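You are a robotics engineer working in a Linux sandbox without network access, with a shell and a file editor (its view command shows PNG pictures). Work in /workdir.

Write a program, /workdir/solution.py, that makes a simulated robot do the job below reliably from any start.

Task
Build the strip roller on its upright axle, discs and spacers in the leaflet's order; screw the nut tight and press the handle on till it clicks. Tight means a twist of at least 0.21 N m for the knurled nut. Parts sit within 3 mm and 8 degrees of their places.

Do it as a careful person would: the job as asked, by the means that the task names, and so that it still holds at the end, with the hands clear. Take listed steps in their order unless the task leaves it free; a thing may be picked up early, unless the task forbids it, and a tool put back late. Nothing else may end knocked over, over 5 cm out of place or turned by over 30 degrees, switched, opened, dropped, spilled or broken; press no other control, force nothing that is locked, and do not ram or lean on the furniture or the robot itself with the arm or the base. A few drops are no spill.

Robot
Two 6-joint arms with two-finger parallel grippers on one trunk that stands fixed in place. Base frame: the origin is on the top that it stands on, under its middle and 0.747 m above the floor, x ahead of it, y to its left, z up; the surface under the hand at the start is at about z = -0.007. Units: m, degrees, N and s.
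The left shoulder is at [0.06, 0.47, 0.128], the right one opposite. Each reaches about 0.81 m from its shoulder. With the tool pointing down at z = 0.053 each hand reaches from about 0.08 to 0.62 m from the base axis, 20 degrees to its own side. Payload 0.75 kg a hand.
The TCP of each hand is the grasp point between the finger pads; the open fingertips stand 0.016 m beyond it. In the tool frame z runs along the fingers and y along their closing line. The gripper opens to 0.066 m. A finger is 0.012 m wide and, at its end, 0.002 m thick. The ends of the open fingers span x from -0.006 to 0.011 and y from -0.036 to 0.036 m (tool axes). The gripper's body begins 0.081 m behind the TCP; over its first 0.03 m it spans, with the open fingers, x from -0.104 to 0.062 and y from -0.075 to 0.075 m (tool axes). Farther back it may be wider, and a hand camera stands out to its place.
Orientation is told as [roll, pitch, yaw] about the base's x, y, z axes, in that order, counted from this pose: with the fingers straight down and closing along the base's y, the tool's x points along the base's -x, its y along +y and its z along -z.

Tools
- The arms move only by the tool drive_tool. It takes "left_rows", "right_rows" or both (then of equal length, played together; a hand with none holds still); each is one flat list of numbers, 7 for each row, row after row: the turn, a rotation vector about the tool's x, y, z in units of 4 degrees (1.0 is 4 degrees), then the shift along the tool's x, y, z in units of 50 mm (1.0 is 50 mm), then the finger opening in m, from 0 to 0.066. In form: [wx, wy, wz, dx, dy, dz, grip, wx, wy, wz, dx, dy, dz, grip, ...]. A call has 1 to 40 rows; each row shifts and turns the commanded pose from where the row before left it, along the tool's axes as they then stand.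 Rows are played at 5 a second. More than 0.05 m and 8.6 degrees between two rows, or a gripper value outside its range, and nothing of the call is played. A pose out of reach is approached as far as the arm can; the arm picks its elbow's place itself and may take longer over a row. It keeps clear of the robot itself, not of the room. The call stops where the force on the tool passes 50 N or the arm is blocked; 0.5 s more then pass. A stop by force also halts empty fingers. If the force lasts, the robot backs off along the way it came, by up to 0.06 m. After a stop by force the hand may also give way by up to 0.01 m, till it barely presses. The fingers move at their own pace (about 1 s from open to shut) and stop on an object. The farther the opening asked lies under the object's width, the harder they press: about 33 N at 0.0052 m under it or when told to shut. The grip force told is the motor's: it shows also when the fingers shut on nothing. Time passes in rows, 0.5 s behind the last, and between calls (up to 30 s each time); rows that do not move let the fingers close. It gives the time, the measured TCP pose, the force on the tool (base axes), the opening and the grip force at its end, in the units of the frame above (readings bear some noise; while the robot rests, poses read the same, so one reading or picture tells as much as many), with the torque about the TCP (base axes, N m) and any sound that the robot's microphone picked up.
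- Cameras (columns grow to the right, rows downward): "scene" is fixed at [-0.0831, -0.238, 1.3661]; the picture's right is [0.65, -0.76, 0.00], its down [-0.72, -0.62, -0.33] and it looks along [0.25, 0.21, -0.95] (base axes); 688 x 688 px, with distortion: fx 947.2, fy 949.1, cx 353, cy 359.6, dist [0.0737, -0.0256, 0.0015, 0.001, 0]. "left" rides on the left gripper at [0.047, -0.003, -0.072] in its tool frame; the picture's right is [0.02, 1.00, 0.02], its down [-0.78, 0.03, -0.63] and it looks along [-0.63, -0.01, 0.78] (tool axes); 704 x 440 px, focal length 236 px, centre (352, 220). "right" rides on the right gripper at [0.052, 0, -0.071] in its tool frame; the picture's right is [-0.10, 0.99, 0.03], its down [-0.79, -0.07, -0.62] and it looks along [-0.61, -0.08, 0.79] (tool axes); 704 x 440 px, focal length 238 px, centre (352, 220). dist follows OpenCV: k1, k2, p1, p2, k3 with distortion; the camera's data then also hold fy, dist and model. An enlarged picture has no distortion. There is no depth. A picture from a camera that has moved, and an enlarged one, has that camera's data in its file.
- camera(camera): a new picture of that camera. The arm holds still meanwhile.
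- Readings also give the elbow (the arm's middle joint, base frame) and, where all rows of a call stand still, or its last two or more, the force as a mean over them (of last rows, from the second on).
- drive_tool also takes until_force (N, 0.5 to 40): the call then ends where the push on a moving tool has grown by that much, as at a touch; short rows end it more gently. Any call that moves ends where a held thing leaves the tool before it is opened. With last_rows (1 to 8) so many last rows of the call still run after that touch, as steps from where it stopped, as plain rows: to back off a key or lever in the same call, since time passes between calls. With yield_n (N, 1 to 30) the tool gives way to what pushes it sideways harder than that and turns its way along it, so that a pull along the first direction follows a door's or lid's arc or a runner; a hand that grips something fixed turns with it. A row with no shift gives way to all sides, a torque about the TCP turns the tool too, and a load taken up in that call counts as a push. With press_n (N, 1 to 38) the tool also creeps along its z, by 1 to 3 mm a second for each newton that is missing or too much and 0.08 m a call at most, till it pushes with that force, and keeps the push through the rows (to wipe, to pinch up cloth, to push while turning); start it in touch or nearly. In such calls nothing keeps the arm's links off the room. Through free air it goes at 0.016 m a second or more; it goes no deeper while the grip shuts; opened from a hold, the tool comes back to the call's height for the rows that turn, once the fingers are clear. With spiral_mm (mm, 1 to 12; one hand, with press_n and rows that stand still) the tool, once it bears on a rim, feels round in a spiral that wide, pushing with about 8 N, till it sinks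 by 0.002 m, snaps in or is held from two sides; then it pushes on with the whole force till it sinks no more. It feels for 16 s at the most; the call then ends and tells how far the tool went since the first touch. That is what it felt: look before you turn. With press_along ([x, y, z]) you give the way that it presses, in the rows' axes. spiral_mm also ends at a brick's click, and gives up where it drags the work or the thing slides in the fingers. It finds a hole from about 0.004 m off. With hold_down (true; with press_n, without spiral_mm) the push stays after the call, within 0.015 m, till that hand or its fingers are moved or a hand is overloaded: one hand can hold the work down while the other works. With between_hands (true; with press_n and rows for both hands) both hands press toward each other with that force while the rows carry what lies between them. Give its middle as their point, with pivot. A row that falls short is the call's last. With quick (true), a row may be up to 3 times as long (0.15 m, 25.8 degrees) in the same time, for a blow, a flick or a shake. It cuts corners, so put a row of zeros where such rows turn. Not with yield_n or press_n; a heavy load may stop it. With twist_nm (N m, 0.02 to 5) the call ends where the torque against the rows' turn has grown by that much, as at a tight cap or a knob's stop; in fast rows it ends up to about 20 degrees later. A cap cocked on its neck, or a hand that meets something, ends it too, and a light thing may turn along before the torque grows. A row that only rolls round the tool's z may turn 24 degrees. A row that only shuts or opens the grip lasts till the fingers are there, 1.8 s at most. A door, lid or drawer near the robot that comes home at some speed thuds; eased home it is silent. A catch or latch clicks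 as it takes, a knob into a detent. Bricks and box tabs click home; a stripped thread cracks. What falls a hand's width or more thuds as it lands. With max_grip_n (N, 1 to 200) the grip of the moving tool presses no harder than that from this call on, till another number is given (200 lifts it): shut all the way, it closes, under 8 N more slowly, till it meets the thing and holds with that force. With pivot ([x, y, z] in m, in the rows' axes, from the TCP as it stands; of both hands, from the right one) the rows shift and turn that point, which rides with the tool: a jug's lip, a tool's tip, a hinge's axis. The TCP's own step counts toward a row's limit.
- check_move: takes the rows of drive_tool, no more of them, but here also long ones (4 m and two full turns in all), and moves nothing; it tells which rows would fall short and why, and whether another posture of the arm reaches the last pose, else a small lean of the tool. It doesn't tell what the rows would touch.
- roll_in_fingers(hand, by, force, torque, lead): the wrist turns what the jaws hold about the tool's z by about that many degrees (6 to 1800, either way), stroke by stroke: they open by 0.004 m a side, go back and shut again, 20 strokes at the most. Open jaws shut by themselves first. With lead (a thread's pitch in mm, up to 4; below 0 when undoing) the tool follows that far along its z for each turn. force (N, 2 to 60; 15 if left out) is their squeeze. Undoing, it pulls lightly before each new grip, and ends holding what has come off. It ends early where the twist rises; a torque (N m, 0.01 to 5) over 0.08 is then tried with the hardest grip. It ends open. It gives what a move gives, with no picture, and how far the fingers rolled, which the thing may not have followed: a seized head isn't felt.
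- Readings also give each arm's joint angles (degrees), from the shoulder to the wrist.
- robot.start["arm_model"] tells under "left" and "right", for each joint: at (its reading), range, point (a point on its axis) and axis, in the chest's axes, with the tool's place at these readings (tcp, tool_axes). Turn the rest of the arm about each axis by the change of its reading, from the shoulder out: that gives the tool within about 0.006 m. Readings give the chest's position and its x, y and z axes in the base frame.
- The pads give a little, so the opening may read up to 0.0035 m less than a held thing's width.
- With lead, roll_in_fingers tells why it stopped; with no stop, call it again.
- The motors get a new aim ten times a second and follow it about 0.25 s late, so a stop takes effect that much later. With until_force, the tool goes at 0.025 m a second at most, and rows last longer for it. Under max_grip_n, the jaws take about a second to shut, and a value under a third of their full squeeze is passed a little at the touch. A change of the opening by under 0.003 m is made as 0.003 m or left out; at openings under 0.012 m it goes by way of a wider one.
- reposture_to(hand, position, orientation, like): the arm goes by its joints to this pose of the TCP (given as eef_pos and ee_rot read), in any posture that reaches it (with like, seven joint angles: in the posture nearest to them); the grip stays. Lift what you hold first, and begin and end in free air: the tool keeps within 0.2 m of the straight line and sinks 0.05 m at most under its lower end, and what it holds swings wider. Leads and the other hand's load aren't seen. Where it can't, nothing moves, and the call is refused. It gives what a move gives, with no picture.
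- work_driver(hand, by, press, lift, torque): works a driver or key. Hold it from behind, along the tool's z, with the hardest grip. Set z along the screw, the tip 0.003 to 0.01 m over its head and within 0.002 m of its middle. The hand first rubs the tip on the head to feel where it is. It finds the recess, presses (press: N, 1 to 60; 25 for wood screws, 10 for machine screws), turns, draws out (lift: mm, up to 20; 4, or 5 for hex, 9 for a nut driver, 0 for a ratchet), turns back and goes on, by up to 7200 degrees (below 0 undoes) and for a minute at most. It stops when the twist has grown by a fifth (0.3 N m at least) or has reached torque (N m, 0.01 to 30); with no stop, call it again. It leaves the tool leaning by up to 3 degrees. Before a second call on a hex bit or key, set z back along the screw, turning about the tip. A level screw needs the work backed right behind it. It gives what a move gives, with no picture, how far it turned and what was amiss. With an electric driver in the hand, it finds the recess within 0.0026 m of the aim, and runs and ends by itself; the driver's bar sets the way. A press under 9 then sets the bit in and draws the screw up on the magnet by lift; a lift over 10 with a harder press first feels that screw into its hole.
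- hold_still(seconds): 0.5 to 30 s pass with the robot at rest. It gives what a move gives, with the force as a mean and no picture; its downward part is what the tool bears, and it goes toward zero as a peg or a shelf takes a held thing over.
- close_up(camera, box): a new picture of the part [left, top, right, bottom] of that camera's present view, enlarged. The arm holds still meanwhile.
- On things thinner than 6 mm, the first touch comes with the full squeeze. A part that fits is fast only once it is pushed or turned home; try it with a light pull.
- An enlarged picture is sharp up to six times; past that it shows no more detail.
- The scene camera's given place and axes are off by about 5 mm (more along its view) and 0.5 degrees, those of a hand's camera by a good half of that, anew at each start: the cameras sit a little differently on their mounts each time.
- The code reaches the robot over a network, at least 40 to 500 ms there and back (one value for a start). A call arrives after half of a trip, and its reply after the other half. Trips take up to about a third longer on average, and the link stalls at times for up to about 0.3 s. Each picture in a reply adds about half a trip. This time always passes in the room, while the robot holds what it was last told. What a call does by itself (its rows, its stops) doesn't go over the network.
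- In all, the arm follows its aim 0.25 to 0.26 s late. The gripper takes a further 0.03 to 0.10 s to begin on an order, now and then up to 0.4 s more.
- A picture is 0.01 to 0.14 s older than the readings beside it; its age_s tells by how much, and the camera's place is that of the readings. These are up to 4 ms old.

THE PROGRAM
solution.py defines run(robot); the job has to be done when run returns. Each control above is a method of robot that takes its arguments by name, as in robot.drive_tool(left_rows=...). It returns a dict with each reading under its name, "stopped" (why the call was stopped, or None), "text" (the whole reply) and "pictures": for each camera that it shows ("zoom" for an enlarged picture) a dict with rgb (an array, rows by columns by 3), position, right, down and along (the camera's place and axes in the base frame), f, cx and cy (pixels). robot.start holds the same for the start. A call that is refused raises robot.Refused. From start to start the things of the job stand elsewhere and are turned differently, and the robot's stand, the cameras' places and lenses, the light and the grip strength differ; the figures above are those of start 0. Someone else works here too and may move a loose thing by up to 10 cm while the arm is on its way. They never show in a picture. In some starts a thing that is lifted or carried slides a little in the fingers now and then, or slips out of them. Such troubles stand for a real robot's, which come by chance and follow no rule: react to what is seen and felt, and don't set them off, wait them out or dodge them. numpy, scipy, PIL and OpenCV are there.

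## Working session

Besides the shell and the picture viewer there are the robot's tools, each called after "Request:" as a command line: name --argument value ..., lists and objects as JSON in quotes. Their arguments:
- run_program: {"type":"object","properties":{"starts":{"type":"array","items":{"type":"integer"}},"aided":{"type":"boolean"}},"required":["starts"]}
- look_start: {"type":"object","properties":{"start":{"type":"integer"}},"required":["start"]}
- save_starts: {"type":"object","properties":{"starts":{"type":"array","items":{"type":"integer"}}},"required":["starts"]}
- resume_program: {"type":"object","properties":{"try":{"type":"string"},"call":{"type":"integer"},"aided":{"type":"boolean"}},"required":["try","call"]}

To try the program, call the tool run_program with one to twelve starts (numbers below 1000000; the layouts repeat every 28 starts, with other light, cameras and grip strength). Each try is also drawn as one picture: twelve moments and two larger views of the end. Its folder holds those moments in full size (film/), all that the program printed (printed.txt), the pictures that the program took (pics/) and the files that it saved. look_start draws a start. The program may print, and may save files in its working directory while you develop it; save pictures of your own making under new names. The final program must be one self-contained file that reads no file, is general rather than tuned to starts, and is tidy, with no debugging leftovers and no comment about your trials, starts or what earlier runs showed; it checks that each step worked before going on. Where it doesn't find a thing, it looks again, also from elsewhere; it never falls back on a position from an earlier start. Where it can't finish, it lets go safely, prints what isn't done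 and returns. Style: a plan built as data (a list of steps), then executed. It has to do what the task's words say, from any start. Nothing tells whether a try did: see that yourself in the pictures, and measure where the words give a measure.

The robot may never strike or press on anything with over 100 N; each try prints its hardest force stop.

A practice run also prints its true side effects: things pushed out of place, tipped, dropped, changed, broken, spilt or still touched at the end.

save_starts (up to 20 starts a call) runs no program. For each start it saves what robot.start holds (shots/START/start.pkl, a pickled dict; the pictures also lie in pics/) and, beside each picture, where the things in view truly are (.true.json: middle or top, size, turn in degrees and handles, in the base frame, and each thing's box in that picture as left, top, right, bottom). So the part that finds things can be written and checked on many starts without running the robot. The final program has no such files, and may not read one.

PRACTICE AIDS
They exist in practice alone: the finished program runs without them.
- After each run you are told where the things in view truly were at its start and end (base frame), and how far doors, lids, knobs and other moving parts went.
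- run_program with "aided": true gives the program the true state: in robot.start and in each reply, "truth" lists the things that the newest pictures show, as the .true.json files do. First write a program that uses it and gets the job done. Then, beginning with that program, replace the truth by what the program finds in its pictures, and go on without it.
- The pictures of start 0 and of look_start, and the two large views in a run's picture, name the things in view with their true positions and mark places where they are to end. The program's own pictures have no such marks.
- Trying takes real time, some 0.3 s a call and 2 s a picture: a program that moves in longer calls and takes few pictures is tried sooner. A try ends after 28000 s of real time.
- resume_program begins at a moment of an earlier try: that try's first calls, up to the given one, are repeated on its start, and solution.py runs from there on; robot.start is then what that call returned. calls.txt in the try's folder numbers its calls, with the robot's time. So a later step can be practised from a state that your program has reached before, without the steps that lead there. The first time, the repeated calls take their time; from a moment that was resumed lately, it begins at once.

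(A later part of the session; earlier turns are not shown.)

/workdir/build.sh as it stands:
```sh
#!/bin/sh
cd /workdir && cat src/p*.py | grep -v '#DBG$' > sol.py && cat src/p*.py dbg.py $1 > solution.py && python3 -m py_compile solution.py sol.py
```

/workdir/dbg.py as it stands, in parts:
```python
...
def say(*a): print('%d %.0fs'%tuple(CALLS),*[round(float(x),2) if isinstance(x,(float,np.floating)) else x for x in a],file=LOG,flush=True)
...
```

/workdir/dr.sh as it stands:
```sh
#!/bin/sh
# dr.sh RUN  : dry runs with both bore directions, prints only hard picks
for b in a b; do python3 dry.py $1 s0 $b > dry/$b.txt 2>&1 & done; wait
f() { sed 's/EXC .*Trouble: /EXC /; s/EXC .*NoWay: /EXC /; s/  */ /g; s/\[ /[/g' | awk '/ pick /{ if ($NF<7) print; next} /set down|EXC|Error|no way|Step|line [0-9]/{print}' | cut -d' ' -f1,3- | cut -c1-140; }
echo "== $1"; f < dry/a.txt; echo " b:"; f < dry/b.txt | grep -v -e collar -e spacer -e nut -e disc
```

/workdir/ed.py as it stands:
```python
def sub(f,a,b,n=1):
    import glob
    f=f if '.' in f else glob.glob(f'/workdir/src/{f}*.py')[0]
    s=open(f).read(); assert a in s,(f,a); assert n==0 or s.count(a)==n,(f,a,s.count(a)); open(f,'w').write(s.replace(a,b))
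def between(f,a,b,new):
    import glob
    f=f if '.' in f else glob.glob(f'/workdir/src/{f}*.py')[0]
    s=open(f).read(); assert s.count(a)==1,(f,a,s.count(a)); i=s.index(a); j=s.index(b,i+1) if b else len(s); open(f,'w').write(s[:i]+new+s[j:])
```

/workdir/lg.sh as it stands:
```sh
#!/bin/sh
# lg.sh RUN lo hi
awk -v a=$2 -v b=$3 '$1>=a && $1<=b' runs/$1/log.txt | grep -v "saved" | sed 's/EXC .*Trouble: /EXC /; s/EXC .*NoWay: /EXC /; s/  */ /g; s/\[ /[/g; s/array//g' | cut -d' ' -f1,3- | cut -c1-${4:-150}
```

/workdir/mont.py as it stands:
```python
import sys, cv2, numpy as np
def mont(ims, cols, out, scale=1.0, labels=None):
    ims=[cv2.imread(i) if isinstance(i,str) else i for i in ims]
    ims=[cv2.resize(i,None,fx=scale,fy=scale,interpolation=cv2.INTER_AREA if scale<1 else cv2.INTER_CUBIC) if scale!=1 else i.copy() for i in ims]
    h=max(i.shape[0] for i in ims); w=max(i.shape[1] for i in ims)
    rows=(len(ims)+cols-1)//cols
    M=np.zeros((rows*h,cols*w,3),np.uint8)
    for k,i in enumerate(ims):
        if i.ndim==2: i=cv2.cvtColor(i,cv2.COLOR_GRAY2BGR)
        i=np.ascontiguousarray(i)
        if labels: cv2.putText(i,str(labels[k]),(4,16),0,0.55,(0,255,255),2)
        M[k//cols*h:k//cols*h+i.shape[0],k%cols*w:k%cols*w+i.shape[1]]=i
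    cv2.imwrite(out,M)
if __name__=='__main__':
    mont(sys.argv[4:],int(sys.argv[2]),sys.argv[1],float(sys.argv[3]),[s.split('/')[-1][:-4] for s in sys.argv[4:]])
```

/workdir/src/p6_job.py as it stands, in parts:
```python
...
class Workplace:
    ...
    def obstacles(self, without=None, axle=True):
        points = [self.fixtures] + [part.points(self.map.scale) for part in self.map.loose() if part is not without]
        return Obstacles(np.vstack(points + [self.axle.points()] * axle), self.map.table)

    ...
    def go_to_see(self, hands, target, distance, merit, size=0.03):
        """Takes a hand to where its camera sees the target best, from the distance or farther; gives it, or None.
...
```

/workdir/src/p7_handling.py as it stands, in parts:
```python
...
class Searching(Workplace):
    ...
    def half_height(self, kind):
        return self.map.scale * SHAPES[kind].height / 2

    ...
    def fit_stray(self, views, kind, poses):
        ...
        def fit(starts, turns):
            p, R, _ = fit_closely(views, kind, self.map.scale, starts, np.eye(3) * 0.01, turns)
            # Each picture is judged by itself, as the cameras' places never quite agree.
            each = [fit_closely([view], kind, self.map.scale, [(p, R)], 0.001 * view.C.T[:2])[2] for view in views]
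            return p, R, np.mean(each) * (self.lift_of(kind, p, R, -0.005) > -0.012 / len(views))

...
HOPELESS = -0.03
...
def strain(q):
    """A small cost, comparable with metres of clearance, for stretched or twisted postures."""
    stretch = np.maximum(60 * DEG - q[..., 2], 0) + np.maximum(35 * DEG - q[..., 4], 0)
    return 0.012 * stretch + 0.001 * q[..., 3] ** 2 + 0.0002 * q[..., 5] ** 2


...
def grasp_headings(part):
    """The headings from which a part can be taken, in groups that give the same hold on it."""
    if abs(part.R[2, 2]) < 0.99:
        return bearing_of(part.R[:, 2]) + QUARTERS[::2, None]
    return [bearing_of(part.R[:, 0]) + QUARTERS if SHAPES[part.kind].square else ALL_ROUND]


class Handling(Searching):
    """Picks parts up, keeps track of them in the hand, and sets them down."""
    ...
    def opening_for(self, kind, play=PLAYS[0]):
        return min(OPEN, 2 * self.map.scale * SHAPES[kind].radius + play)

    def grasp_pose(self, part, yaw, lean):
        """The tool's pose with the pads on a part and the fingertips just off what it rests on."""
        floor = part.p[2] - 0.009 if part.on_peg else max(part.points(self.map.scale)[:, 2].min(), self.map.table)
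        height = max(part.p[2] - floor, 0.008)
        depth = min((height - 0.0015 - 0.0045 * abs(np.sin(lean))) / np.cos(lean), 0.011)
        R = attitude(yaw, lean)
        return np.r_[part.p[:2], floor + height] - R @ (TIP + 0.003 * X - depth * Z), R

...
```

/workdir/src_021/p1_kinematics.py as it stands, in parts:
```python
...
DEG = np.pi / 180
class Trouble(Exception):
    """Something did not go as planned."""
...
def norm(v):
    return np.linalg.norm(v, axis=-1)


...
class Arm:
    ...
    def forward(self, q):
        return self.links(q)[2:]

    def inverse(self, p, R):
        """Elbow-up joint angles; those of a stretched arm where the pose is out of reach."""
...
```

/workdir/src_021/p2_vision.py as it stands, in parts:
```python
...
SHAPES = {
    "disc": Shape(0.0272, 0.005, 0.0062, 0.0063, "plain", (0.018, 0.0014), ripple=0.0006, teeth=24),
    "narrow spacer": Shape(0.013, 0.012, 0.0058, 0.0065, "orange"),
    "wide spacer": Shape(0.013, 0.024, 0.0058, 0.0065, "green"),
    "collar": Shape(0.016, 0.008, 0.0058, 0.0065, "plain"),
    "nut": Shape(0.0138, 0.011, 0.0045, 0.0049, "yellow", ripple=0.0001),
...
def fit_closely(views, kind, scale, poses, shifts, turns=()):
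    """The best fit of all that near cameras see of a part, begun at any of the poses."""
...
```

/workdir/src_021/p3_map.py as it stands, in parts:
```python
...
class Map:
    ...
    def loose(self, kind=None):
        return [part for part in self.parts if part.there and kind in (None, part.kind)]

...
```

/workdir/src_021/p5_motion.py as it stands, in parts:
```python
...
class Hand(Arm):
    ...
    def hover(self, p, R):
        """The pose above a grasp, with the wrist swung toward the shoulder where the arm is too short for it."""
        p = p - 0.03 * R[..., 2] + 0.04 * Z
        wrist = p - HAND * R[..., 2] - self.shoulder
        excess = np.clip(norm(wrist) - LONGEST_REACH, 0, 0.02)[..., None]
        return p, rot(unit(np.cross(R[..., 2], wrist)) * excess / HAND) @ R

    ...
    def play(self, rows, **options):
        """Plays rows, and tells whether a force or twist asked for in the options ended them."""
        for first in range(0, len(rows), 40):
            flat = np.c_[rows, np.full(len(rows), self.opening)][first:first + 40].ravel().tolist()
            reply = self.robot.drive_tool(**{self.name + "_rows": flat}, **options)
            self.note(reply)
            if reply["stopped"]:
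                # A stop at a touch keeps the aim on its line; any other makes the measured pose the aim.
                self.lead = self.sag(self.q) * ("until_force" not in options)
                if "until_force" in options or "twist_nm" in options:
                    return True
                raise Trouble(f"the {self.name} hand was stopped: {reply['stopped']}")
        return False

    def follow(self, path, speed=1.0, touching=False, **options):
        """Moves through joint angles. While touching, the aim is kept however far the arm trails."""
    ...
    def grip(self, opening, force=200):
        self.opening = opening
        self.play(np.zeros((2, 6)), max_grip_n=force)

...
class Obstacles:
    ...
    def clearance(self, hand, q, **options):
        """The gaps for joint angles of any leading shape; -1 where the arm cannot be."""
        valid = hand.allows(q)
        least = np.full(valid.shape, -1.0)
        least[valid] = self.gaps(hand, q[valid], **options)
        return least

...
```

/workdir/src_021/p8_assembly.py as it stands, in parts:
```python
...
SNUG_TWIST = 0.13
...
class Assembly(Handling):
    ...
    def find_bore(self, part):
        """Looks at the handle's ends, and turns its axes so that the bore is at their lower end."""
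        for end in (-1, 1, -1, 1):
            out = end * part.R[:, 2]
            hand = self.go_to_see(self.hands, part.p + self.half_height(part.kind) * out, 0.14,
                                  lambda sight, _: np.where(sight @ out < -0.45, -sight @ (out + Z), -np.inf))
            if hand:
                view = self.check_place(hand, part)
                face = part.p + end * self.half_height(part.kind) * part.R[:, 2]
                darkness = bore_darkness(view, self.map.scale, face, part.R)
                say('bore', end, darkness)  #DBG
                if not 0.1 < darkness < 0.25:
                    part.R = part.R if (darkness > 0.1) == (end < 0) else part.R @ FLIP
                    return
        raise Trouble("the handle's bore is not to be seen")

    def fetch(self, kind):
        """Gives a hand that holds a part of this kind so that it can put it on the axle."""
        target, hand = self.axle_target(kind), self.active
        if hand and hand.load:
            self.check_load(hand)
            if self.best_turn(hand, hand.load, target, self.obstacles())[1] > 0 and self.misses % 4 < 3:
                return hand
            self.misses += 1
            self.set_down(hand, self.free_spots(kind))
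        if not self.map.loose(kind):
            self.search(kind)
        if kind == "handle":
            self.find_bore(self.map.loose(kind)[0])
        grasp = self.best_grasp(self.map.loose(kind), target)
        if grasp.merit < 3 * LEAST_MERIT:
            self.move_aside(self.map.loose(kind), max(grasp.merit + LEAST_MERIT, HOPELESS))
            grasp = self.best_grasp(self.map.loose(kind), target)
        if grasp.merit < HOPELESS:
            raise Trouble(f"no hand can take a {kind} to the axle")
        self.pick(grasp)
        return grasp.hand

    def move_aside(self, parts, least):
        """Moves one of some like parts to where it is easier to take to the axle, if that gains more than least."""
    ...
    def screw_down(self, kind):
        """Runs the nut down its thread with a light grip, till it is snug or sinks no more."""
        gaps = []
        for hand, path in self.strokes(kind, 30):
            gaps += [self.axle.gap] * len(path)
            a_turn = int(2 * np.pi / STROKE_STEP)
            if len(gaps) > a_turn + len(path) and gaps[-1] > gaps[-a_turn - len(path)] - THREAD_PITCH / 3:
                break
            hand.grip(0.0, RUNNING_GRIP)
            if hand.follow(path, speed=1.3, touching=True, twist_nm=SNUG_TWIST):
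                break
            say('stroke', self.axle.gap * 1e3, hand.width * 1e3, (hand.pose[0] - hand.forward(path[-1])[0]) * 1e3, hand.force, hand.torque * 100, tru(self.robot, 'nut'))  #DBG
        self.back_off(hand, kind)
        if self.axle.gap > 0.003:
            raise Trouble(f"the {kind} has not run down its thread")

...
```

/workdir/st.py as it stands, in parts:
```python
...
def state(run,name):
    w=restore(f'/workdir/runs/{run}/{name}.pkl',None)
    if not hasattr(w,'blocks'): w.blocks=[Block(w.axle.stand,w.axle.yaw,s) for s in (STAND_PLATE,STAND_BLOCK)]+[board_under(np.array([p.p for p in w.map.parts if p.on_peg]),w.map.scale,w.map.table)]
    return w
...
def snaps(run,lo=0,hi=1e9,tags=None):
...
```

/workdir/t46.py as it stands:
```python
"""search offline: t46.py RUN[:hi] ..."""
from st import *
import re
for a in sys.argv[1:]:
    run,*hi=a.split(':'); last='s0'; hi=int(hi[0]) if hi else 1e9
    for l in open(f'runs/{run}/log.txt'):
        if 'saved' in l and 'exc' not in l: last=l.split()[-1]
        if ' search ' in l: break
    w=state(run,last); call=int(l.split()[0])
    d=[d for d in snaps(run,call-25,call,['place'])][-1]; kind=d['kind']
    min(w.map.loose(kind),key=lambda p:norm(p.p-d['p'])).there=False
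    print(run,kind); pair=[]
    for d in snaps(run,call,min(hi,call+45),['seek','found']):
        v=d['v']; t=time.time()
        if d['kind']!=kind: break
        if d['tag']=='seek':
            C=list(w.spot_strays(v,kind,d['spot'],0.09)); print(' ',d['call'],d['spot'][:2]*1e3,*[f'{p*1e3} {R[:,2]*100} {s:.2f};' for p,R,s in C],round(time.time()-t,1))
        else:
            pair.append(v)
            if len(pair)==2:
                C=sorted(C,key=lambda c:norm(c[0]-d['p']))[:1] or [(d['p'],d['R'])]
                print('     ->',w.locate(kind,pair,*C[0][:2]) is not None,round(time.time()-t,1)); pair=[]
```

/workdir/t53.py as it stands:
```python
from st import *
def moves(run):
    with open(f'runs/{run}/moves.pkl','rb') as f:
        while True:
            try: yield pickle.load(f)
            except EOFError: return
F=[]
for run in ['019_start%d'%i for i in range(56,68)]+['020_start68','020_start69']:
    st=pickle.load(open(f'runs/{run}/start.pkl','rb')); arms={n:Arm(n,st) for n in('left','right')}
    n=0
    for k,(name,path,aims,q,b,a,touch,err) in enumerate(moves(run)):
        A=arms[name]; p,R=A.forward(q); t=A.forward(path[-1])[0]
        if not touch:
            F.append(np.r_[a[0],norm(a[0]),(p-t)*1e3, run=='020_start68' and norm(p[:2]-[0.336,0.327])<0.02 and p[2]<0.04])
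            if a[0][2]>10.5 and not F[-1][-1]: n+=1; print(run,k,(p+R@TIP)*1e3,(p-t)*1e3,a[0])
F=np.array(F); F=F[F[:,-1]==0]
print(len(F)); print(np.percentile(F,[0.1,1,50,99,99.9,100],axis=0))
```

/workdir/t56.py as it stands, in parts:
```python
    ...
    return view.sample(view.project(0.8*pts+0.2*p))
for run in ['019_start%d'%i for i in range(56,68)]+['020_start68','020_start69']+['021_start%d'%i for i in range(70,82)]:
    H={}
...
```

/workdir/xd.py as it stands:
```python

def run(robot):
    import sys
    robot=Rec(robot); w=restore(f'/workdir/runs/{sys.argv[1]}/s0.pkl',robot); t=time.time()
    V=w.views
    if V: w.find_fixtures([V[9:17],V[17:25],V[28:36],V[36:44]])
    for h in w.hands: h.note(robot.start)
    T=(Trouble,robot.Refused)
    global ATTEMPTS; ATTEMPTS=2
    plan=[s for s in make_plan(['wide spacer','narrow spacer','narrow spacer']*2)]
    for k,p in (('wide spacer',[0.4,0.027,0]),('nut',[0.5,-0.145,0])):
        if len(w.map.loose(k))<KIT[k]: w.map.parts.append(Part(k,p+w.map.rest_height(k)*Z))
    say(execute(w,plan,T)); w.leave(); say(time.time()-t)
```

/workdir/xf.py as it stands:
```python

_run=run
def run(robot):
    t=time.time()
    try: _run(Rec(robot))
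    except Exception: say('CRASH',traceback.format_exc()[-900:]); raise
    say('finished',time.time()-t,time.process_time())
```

View /workdir/v/a.png

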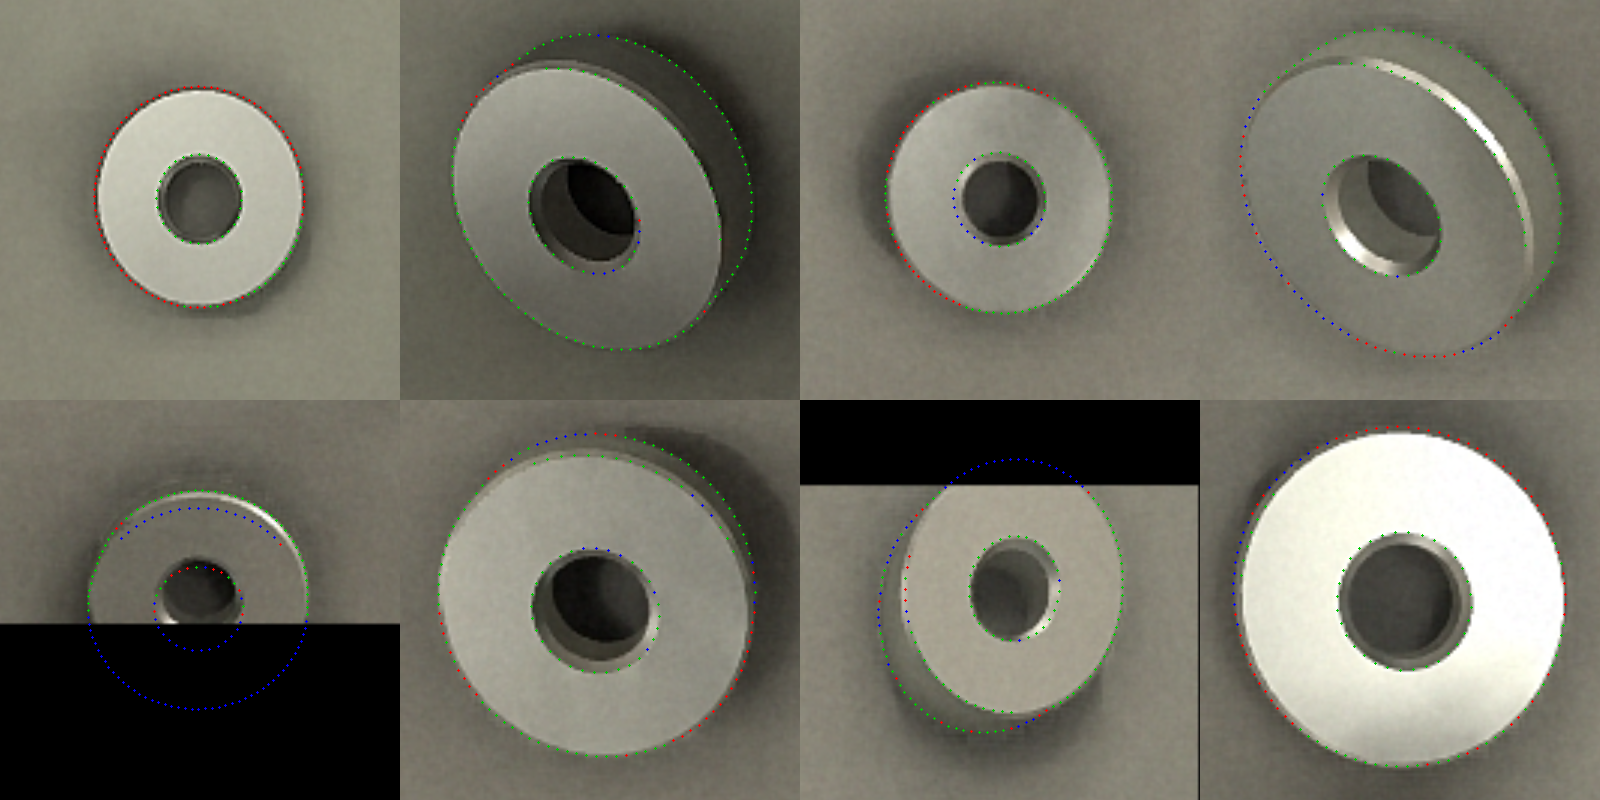

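```bash
cd /workdir && export OMP_NUM_THREADS=1 OPENBLAS_NUM_THREADS=1 && cat > t58.py <<'E'
from st import *
import dataclasses
S={}
base=SHAPES['collar']
for run in ['020_start68','020_start69']+['021_start%d'%i for i in range(70,82)]+['019_start%d'%i for i in range(56,68)]:
    for d in snaps(run,tags=['place','load','seat']):
        if d['kind']!='collar': continue
        r=[]
        for rip in (0,0.0001,0.0002):
            SHAPES['collar']=dataclasses.replace(base,ripple=rip)
            p,R,s=fit_closely([d['v']],'collar',d['scale'],[(d['p'],d['R'])],np.diag([0.003,0.003,0.0002]))
            f=fit_closely([d['v']],'collar',d['scale'],[(d['p']+0.014*X+0.006*Z,d['R'])],np.diag([0.003,0.003,0.0002]))[2]
            r+=[s*100,norm(p-d['p'])*1e3,f*100]
        if r[0]>25: S.setdefault(d['tag'],[]).append(r)
for t in S: print(t,len(S[t])); print(np.percentile(S[t],[0,5,50,95,100],axis=0))
E
python3 t58.py
```

```text
place 115
[[27.2  0.   5.3 32.4  0.   6.5 42.   0.   7.8]
 [43.   0.   6.5 49.7  0.   8.1 56.2  0.   8.8]
 [91.2  0.1 13.1 92.2  0.1 16.4 91.5  0.1 18.6]
 [96.6  0.4 36.2 97.2  0.5 42.2 96.8  0.5 50. ]
 [99.6  1.1 46.6 98.9  1.1 56.2 99.6  0.9 64.7]]
load 152
[[44.4  0.  12.4 46.5  0.  16.8 54.2  0.  21.2]
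 [74.4  0.  16.3 74.6  0.  19.9 77.7  0.  23.9]
 [90.1  0.  24.4 91.3  0.1 31.4 91.9  0.1 36.4]
 [96.7  0.1 32.8 97.4  0.1 41.2 98.1  0.3 47.4]
 [98.7  0.7 42.4 99.3  0.5 46.2 99.3  0.5 54.2]]
seat 60
[[29.6  0.   9.1 32.4  0.   9.6 35.9  0.  13.2]
 [64.2  0.   9.5 65.8  0.  11.7 66.6  0.  14.5]
 [81.2  0.1 19.2 81.4  0.1 21.1 80.   0.2 24.2]
 [91.4  2.5 32.3 92.1  2.7 39.2 92.7  3.  43.6]
 [95.3  2.8 34.5 95.   3.2 42.1 94.3  3.6 47.6]]
```

```bash
cd /workdir && export OMP_NUM_THREADS=1 OPENBLAS_NUM_THREADS=1 && cat > lows.py <<'E'
import sys,glob,re,numpy as np
S={}
for f in sorted(sum([glob.glob(f'runs/{a}*/log.txt') for a in sys.argv[1:]],[])):
    kind=None
    for l in open(f):
        m=re.match(r'(\d+) \d+s pick ([a-z ]+) \[',l)
        if m: kind=m[2]
        m=re.match(r'(\d+) \d+s   (place|seat) \[.*?\] ([\d.]+)',l) or re.match(r'(\d+) \d+s   (load) \[.*?\] \[.*?\] ([\d.]+)',l)
        if m: S.setdefault((m[2],kind),[]).append((float(m[3]),f.split('start')[1][:-8]+':'+m[1]))
for k in sorted(S,key=str): print(*k,len(S[k]),' '.join('%.2f@%s'%x for x in sorted(S[k]) if 0.22<x[0]<0.68)[:170])
E
python3 lows.py 020 021
```

```text
load collar 86 
load disc 294 0.54@81:332 0.67@81:514 0.67@81:519
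load handle 38 
load narrow spacer 170 
load nut 42 
load wide spacer 92 
place collar 61 
place disc 198 
place handle 26 
place narrow spacer 119 
place nut 53 0.39@73:994 0.47@73:1137 0.49@73:1088 0.52@73:1039 0.53@73:1071 0.56@73:1133 0.60@73:1068
place wide spacer 69 0.65@72:185
seat collar 28 0.66@72:226
seat disc 98 
seat handle 12 
seat narrow spacer 56 
seat nut 252 
seat wide spacer 28 
```

```bash
cd /workdir && export OMP_NUM_THREADS=1 OPENBLAS_NUM_THREADS=1 && python3 - <<'E'
from ed import *
sub('p7',"[(p, R)], 0.001 * view.C.T[:2])[2] for view in views]","[(p, R)], np.eye(3) * 0.002)[2] for view in views]")
E
python3 t46.py 021_start73 020_start68 021_start7{0,1,4,5,7} 2>&1 | sed 's/  */ /g; s/\[ /[/g' | grep "found" | awk '{printf "%s/%s ", $(NF-2), $(NF-1)}'; cat > t59.py <<'E'
from st import *
w=state('021_start70','t18'); part=w.map.loose('handle')[0]; h=w.hands[1]; O=w.obstacles(without=part)
for off in (0,0.015):
  for lean in (10,15,20,25):
    yaw=grasp_headings(part)[1][0]
    p,R=w.grasp_pose(part,yaw,lean*DEG); p=p+off*part.R[:,2]
    q=np.linspace(h.inverse(p,R),h.inverse(*h.hover(p,R)),3)
    print(off,lean,O.clearance(h,q,fine=True,width=w.opening_for('handle'))*1e3,strain(q)*1e3,q[[0,2],2]/DEG)
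G['Workplace'].travel=lambda s,hand,q,*a: print('go',hand.name,hand.forward(q)[0]*1e3)
for end in (-1,1):
    out=end*part.R[:,2]
    print(end,w.go_to_see(w.hands, part.p + w.half_height(part.kind) * out, 0.14, lambda sight, _: np.where(sight @ out < -0.45, -sight @ (out + Z), -np.inf)))
E
python3 t59.py
```

```text
0.0/0.0 0.33/0.0 0.0/0.0 1.0/0.0 0.0/0.0 0.0/0.0 0.47/0.0 1.0/0.0 0.83/0.0 0.85/0.0 0.73/0.0 0.82/0.0 0.83/0.0 0.88/0.67 0.94/0.0 0.9/0.64 0 10 [ 0.1 28.5 35. ] [5.9 5.5 5.2] [34.1 37.3]
0 15 [ 0.3 30.5 35. ] [5.4 5.3 5.2] [36.8 37.3]
0 20 [ 0.5 21.6 31.1] [5.  5.1 5.3] [39.  37.4]
0 25 [-11.2   5.5  13.2] [4.7 5.1 5.4] [40.7 37.4]
0.015 10 [11.6 35.  32.8] [5.5 5.3 5.2] [36.1 37.3]
0.015 15 [11.8 27.3 25.5] [5.1 5.2 5.3] [38.3 37.3]
0.015 20 [-3.  10.6 18.8] [4.8 5.1 5.3] [40.  37.4]
0.015 25 [-52.2 -20.9   2.4] [4.6 5.  5.4] [41.4 37.4]
-1 None
go left [481.2   9.   81. ]
1 <drymod.Hand object at 0x7f58e57cfb60>
```

```bash
cd /workdir && export OMP_NUM_THREADS=1 OPENBLAS_NUM_THREADS=1 && python3 - <<'E'
from ed import *
sub('p8','''        """Looks at the handle's ends, and turns its axes so that the bore is at their lower end."""''','''        """Whether the handle's ends show which has the bore; its axes are turned to have that as their lower end."""''')
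sub('p8','''                    return
        raise Trouble("the handle's bore is not to be seen")
''','''                    return True
        return False
''')
sub('p8','''        if kind == "handle":
            self.find_bore(self.map.loose(kind)[0])
''','''        if kind == "handle" and not self.find_bore(self.map.loose(kind)[0]):
            self.move_aside(self.map.loose(kind), HOPELESS)
            raise Trouble("the handle's bore was not to be seen")
''')
sub('p8','''            if hand.follow(path, speed=1.3, touching=True, twist_nm=SNUG_TWIST):
''','''            stop = {"twist_nm": SNUG_TWIST} if self.axle.gap < 0.0025 else {}
            if hand.follow(path, speed=1.3, touching=True, **stop):
''')
sub('p8','''        if self.axle.gap > 0.003:
            raise Trouble(f"the {kind} has not''','''        if self.axle.gap > 0.0045:
            raise Trouble(f"the {kind} has not''')
E
cat > xg.py <<'E'

_pick=Handling.pick; _count={}
def pick(self,grasp):
    _pick(self,grasp); k=grasp.part.kind; _count[k]=_count.get(k,0)+1
    if _count[k] in ((1,5) if k=='disc' else (1,)):
        say('HARNESS drop',k); grasp.hand.grip(self.opening_for(k)); grasp.hand.grip(0.0); raise Trouble('practice drop')
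Handling.pick=pick
E
cat xf.py >> xg.py; ./build.sh xd.py; ./dr.sh 021_start70 2>&1 | tail -8; ./build.sh xg.py
```

```text
== 021_start70
296 pick handle [520. -96. 6.6] right 318.0 15.0 32 0.94
 b:
296 pick handle [520. -96. 6.6] right -42.0 15.0 32 0.94
```

Request:
run_program --starts '[70,73,82,83]' --aided true

```text
start 70: the program ran to its end; ended at 2086 s after 1010 calls; force stops 0; side effects: none; picture: runs/022_start70/film.png
truly, at the start (base frame, m): end collar middle [0.326, -0.151, -0.001], turned 6.0 degrees; fluted disc middle [0.279, 0.12, 0.014], turned -103.0 degrees; wide spacer middle [0.502, -0.301, 0.006], turned -120.0 degrees; fluted disc middle [0.267, 0.187, 0.014], turned -92.0 degrees; narrow spacer middle [0.547, -0.357, 0.001], turned 139.0 degrees; fluted disc middle [0.251, 0.256, 0.014], turned -93.0 degrees; narrow spacer middle [0.289, -0.075, 0.001], turned 29.0 degrees; fluted disc middle [0.351, 0.135, 0.014], turned 111.0 degrees; wide spacer middle [0.149, -0.045, 0.006], turned 51.0 degrees; fluted disc middle [0.337, 0.204, 0.014], turned -78.0 degrees; narrow spacer middle [0.26, -0.007, 0.001], turned 151.0 degrees; fluted disc middle [0.323, 0.271, 0.014], turned 112.0 degrees; narrow spacer middle [0.292, -0.242, 0.001], turned -171.0 degrees; fluted disc middle [0.423, 0.149, 0.014], turned 105.0 degrees; end collar middle [0.472, -0.138, -0.001], turned -129.0 degrees; knurled nut middle [0.205, -0.043, 0.0], turned 90.0 degrees
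truly, at the end (base frame, m): end collar middle [0.383, -0.033, 0.072], turned -97.0 degrees; fluted disc middle [0.383, -0.033, 0.105], turned -96.0 degrees; fluted disc middle [0.383, -0.033, 0.137], turned 138.0 degrees; fluted disc middle [0.383, -0.033, 0.18], turned 133.0 degrees; narrow spacer middle [0.383, -0.033, 0.113], turned 126.0 degrees; fluted disc middle [0.383, -0.033, 0.078], turned 77.0 degrees; wide spacer middle [0.383, -0.034, 0.092], turned 117.0 degrees; fluted disc middle [0.383, -0.033, 0.196], turned -77.0 degrees; narrow spacer middle [0.383, -0.034, 0.129], turned -177.0 degrees; fluted disc middle [0.383, -0.033, 0.164], turned -148.0 degrees; fluted disc middle [0.383, -0.033, 0.121], turned 164.0 degrees; end collar middle [0.383, -0.034, 0.202], turned -165.0 degrees; knurled nut middle [0.383, -0.033, 0.211], turned -42.0 degrees; roller handle middle [0.383, -0.033, 0.247], turned -178.0 degrees; press barrel middle [0.502, -0.46, 0.05], turned -99.0 degrees; fine sev die middle [0.32, -0.518, 0.0], turned -46.0 degrees
slide on collar: practice drop
slide on disc: practice drop
slide on wide spacer: practice drop
slide on narrow spacer: practice drop
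slide on disc: practice drop
slide on nut: practice drop
slide on handle: practice drop
The strip roller is built.

start 73: the program ran to its end; ended at 2031 s after 1034 calls; force stops 0; side effects: none; picture: runs/022_start73/film.png
truly, at the start (base frame, m): end collar middle [0.248, -0.174, 0.001], turned -130.0 degrees; fluted disc middle [0.204, 0.288, 0.017], turned 71.0 degrees; wide spacer middle [0.403, -0.017, 0.009], turned -107.0 degrees; fluted disc middle [0.213, 0.366, 0.017], turned -97.0 degrees; narrow spacer middle [0.399, 0.065, 0.003], turned -127.0 degrees; fluted disc middle [0.221, 0.44, 0.017], turned -85.0 degrees; narrow spacer middle [0.235, 0.147, 0.003], turned -64.0 degrees; fluted disc middle [0.284, 0.279, 0.017], turned -103.0 degrees; wide spacer middle [0.245, -0.045, 0.009], turned 49.0 degrees; fluted disc middle [0.291, 0.356, 0.017], turned 83.0 degrees; narrow spacer middle [0.495, 0.345, 0.003], turned -24.0 degrees; fluted disc middle [0.302, 0.431, 0.017], turned 89.0 degrees; narrow spacer middle [0.062, -0.087, 0.003], turned 79.0 degrees; fluted disc middle [0.362, 0.271, 0.017], turned 82.0 degrees; end collar middle [0.136, 0.001, 0.001], turned -108.0 degrees; knurled nut middle [0.208, 0.087, 0.002], turned -171.0 degrees
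truly, at the end (base frame, m): end collar middle [0.348, 0.11, 0.221], turned -119.0 degrees; fluted disc middle [0.348, 0.111, 0.116], turned -44.0 degrees; wide spacer middle [0.348, 0.11, 0.165], turned -157.0 degrees; fluted disc middle [0.348, 0.111, 0.18], turned 145.0 degrees; fluted disc middle [0.348, 0.11, 0.214], turned 115.0 degrees; fluted disc middle [0.348, 0.11, 0.086], turned 106.0 degrees; wide spacer middle [0.348, 0.11, 0.101], turned 16.0 degrees; fluted disc middle [0.348, 0.11, 0.133], turned -66.0 degrees; fluted disc middle [0.348, 0.11, 0.197], turned -70.0 degrees; fluted disc middle [0.348, 0.11, 0.15], turned -145.0 degrees; end collar middle [0.348, 0.11, 0.08], turned 10.0 degrees; knurled nut middle [0.348, 0.11, 0.23], turned 19.0 degrees; roller handle middle [0.348, 0.11, 0.27], turned 177.0 degrees; press barrel middle [0.416, -0.372, 0.057], turned -108.0 degrees; sealing ring middle [0.344, -0.438, 0.001], turned -148.0 degrees; sev press leaflet middle [0.564, -0.577, 0.134], turned -94.0 degrees
make room around axle: practice drop
slide on collar: practice drop
slide on disc: practice drop
slide on wide spacer: practice drop
slide on disc: practice drop
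slide on nut: practice drop
slide on nut: the nut is no longer where it was
slide on handle: practice drop
The strip roller is built.

start 82: the program ran to its end; ended at 1925 s after 1058 calls; force stops 0; side effects: none; picture: runs/022_start82/film.png
truly, at the start (base frame, m): end collar middle [0.442, -0.033, -0.004], turned 155.0 degrees; fluted disc middle [0.247, 0.167, 0.012], turned 66.0 degrees; wide spacer middle [0.265, -0.251, 0.003], turned -31.0 degrees; fluted disc middle [0.258, 0.24, 0.012], turned 74.0 degrees; narrow spacer middle [0.159, -0.05, -0.002], turned -154.0 degrees; fluted disc middle [0.27, 0.313, 0.012], turned 63.0 degrees; narrow spacer middle [0.418, -0.095, -0.002], turned -89.0 degrees; fluted disc middle [0.322, 0.156, 0.012], turned 84.0 degrees; wide spacer middle [0.393, -0.185, 0.003], turned 86.0 degrees; fluted disc middle [0.334, 0.227, 0.012], turned -106.0 degrees; narrow spacer middle [0.485, -0.302, -0.002], turned -112.0 degrees; fluted disc middle [0.346, 0.3, 0.012], turned -130.0 degrees; narrow spacer middle [0.599, -0.258, -0.002], turned 79.0 degrees; fluted disc middle [0.398, 0.143, 0.012], turned -116.0 degrees; end collar middle [0.428, 0.06, -0.004], turned 158.0 degrees; knurled nut middle [0.226, -0.106, -0.003], turned -153.0 degrees
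truly, at the end (base frame, m): end collar middle [0.357, 0.008, 0.072], turned 107.0 degrees; fluted disc middle [0.357, 0.009, 0.106], turned 49.0 degrees; wide spacer middle [0.356, 0.008, 0.153], turned -136.0 degrees; fluted disc middle [0.356, 0.008, 0.139], turned 151.0 degrees; narrow spacer middle [0.356, 0.008, 0.131], turned -92.0 degrees; narrow spacer middle [0.356, 0.008, 0.114], turned -127.0 degrees; fluted disc middle [0.357, 0.008, 0.078], turned 17.0 degrees; wide spacer middle [0.357, 0.008, 0.092], turned -93.0 degrees; fluted disc middle [0.357, 0.008, 0.123], turned -42.0 degrees; fluted disc middle [0.356, 0.008, 0.168], turned -46.0 degrees; fluted disc middle [0.356, 0.009, 0.201], turned -42.0 degrees; end collar middle [0.356, 0.008, 0.207], turned -178.0 degrees; knurled nut middle [0.356, 0.009, 0.216], turned 22.0 degrees; roller handle middle [0.356, 0.009, 0.253], turned 178.0 degrees; press barrel middle [0.421, -0.502, 0.052], turned -77.0 degrees; sealing ring middle [0.318, -0.551, -0.005], turned -61.0 degrees
slide on collar: practice drop
slide on disc: practice drop
slide on wide spacer: practice drop
slide on narrow spacer: practice drop
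slide on disc: practice drop
slide on nut: practice drop
slide on handle: practice drop
The strip roller is built.

start 83: the program ran to its end; ended at 2266 s after 1165 calls; force stops 0; side effects: none; picture: runs/022_start83/film.png
truly, at the start (base frame, m): end collar middle [0.469, 0.077, -0.003], turned 172.0 degrees; fluted disc middle [0.238, 0.144, 0.014], turned -70.0 degrees; wide spacer middle [0.119, -0.014, 0.006], turned -70.0 degrees; fluted disc middle [0.242, 0.221, 0.014], turned 72.0 degrees; narrow spacer middle [0.27, -0.091, -0.001], turned 53.0 degrees; fluted disc middle [0.249, 0.297, 0.014], turned -102.0 degrees; narrow spacer middle [0.249, -0.199, -0.001], turned -77.0 degrees; fluted disc middle [0.321, 0.139, 0.014], turned -76.0 degrees; wide spacer middle [0.124, -0.285, 0.006], turned 157.0 degrees; fluted disc middle [0.325, 0.215, 0.014], turned 85.0 degrees; narrow spacer middle [0.208, -0.131, -0.001], turned -57.0 degrees; fluted disc middle [0.329, 0.293, 0.014], turned -87.0 degrees; narrow spacer middle [0.392, -0.299, -0.001], turned -177.0 degrees; fluted disc middle [0.4, 0.136, 0.014], turned 103.0 degrees; end collar middle [0.35, 0.061, -0.003], turned -115.0 degrees; knurled nut middle [0.38, -0.228, -0.001], turned 137.0 degrees
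truly, at the end (base frame, m): end collar middle [0.371, -0.017, 0.078], turned 154.0 degrees; narrow spacer middle [0.371, -0.018, 0.188], turned 32.0 degrees; fluted disc middle [0.371, -0.018, 0.085], turned -153.0 degrees; wide spacer middle [0.371, -0.018, 0.165], turned -113.0 degrees; narrow spacer middle [0.37, -0.018, 0.206], turned 100.0 degrees; fluted disc middle [0.37, -0.018, 0.214], turned 40.0 degrees; end collar middle [0.371, -0.018, 0.221], turned -18.0 degrees; knurled nut middle [0.371, -0.018, 0.231], turned -51.0 degrees; roller handle middle [0.371, -0.018, 0.271], turned -174.0 degrees; star die middle [0.345, -0.484, -0.001], turned -73.0 degrees; press barrel middle [0.528, -0.501, 0.055], turned -60.0 degrees; press lid middle [0.414, -0.43, 0.003], turned -28.0 degrees; fine sev die middle [0.292, -0.558, -0.001], turned -76.0 degrees; sealing ring middle [0.364, -0.584, -0.002], turned -66.0 degrees; ribbon die middle [0.277, -0.402, -0.001], turned -34.0 degrees
slide on collar: practice drop
slide on disc: practice drop
slide on wide spacer: practice drop
slide on narrow spacer: the narrow spacer is no longer where it was
slide on narrow spacer: practice drop
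slide on disc: practice drop
slide on disc: the fingers did not get around the disc
slide on disc: the disc is no longer where it was
slide on nut: practice drop
slide on nut: the right hand was stopped: stopped in row 8 (right hand): the held thing left the tool; the commanded pose is now the measured one
slide on handle: practice drop
The strip roller is built.
```

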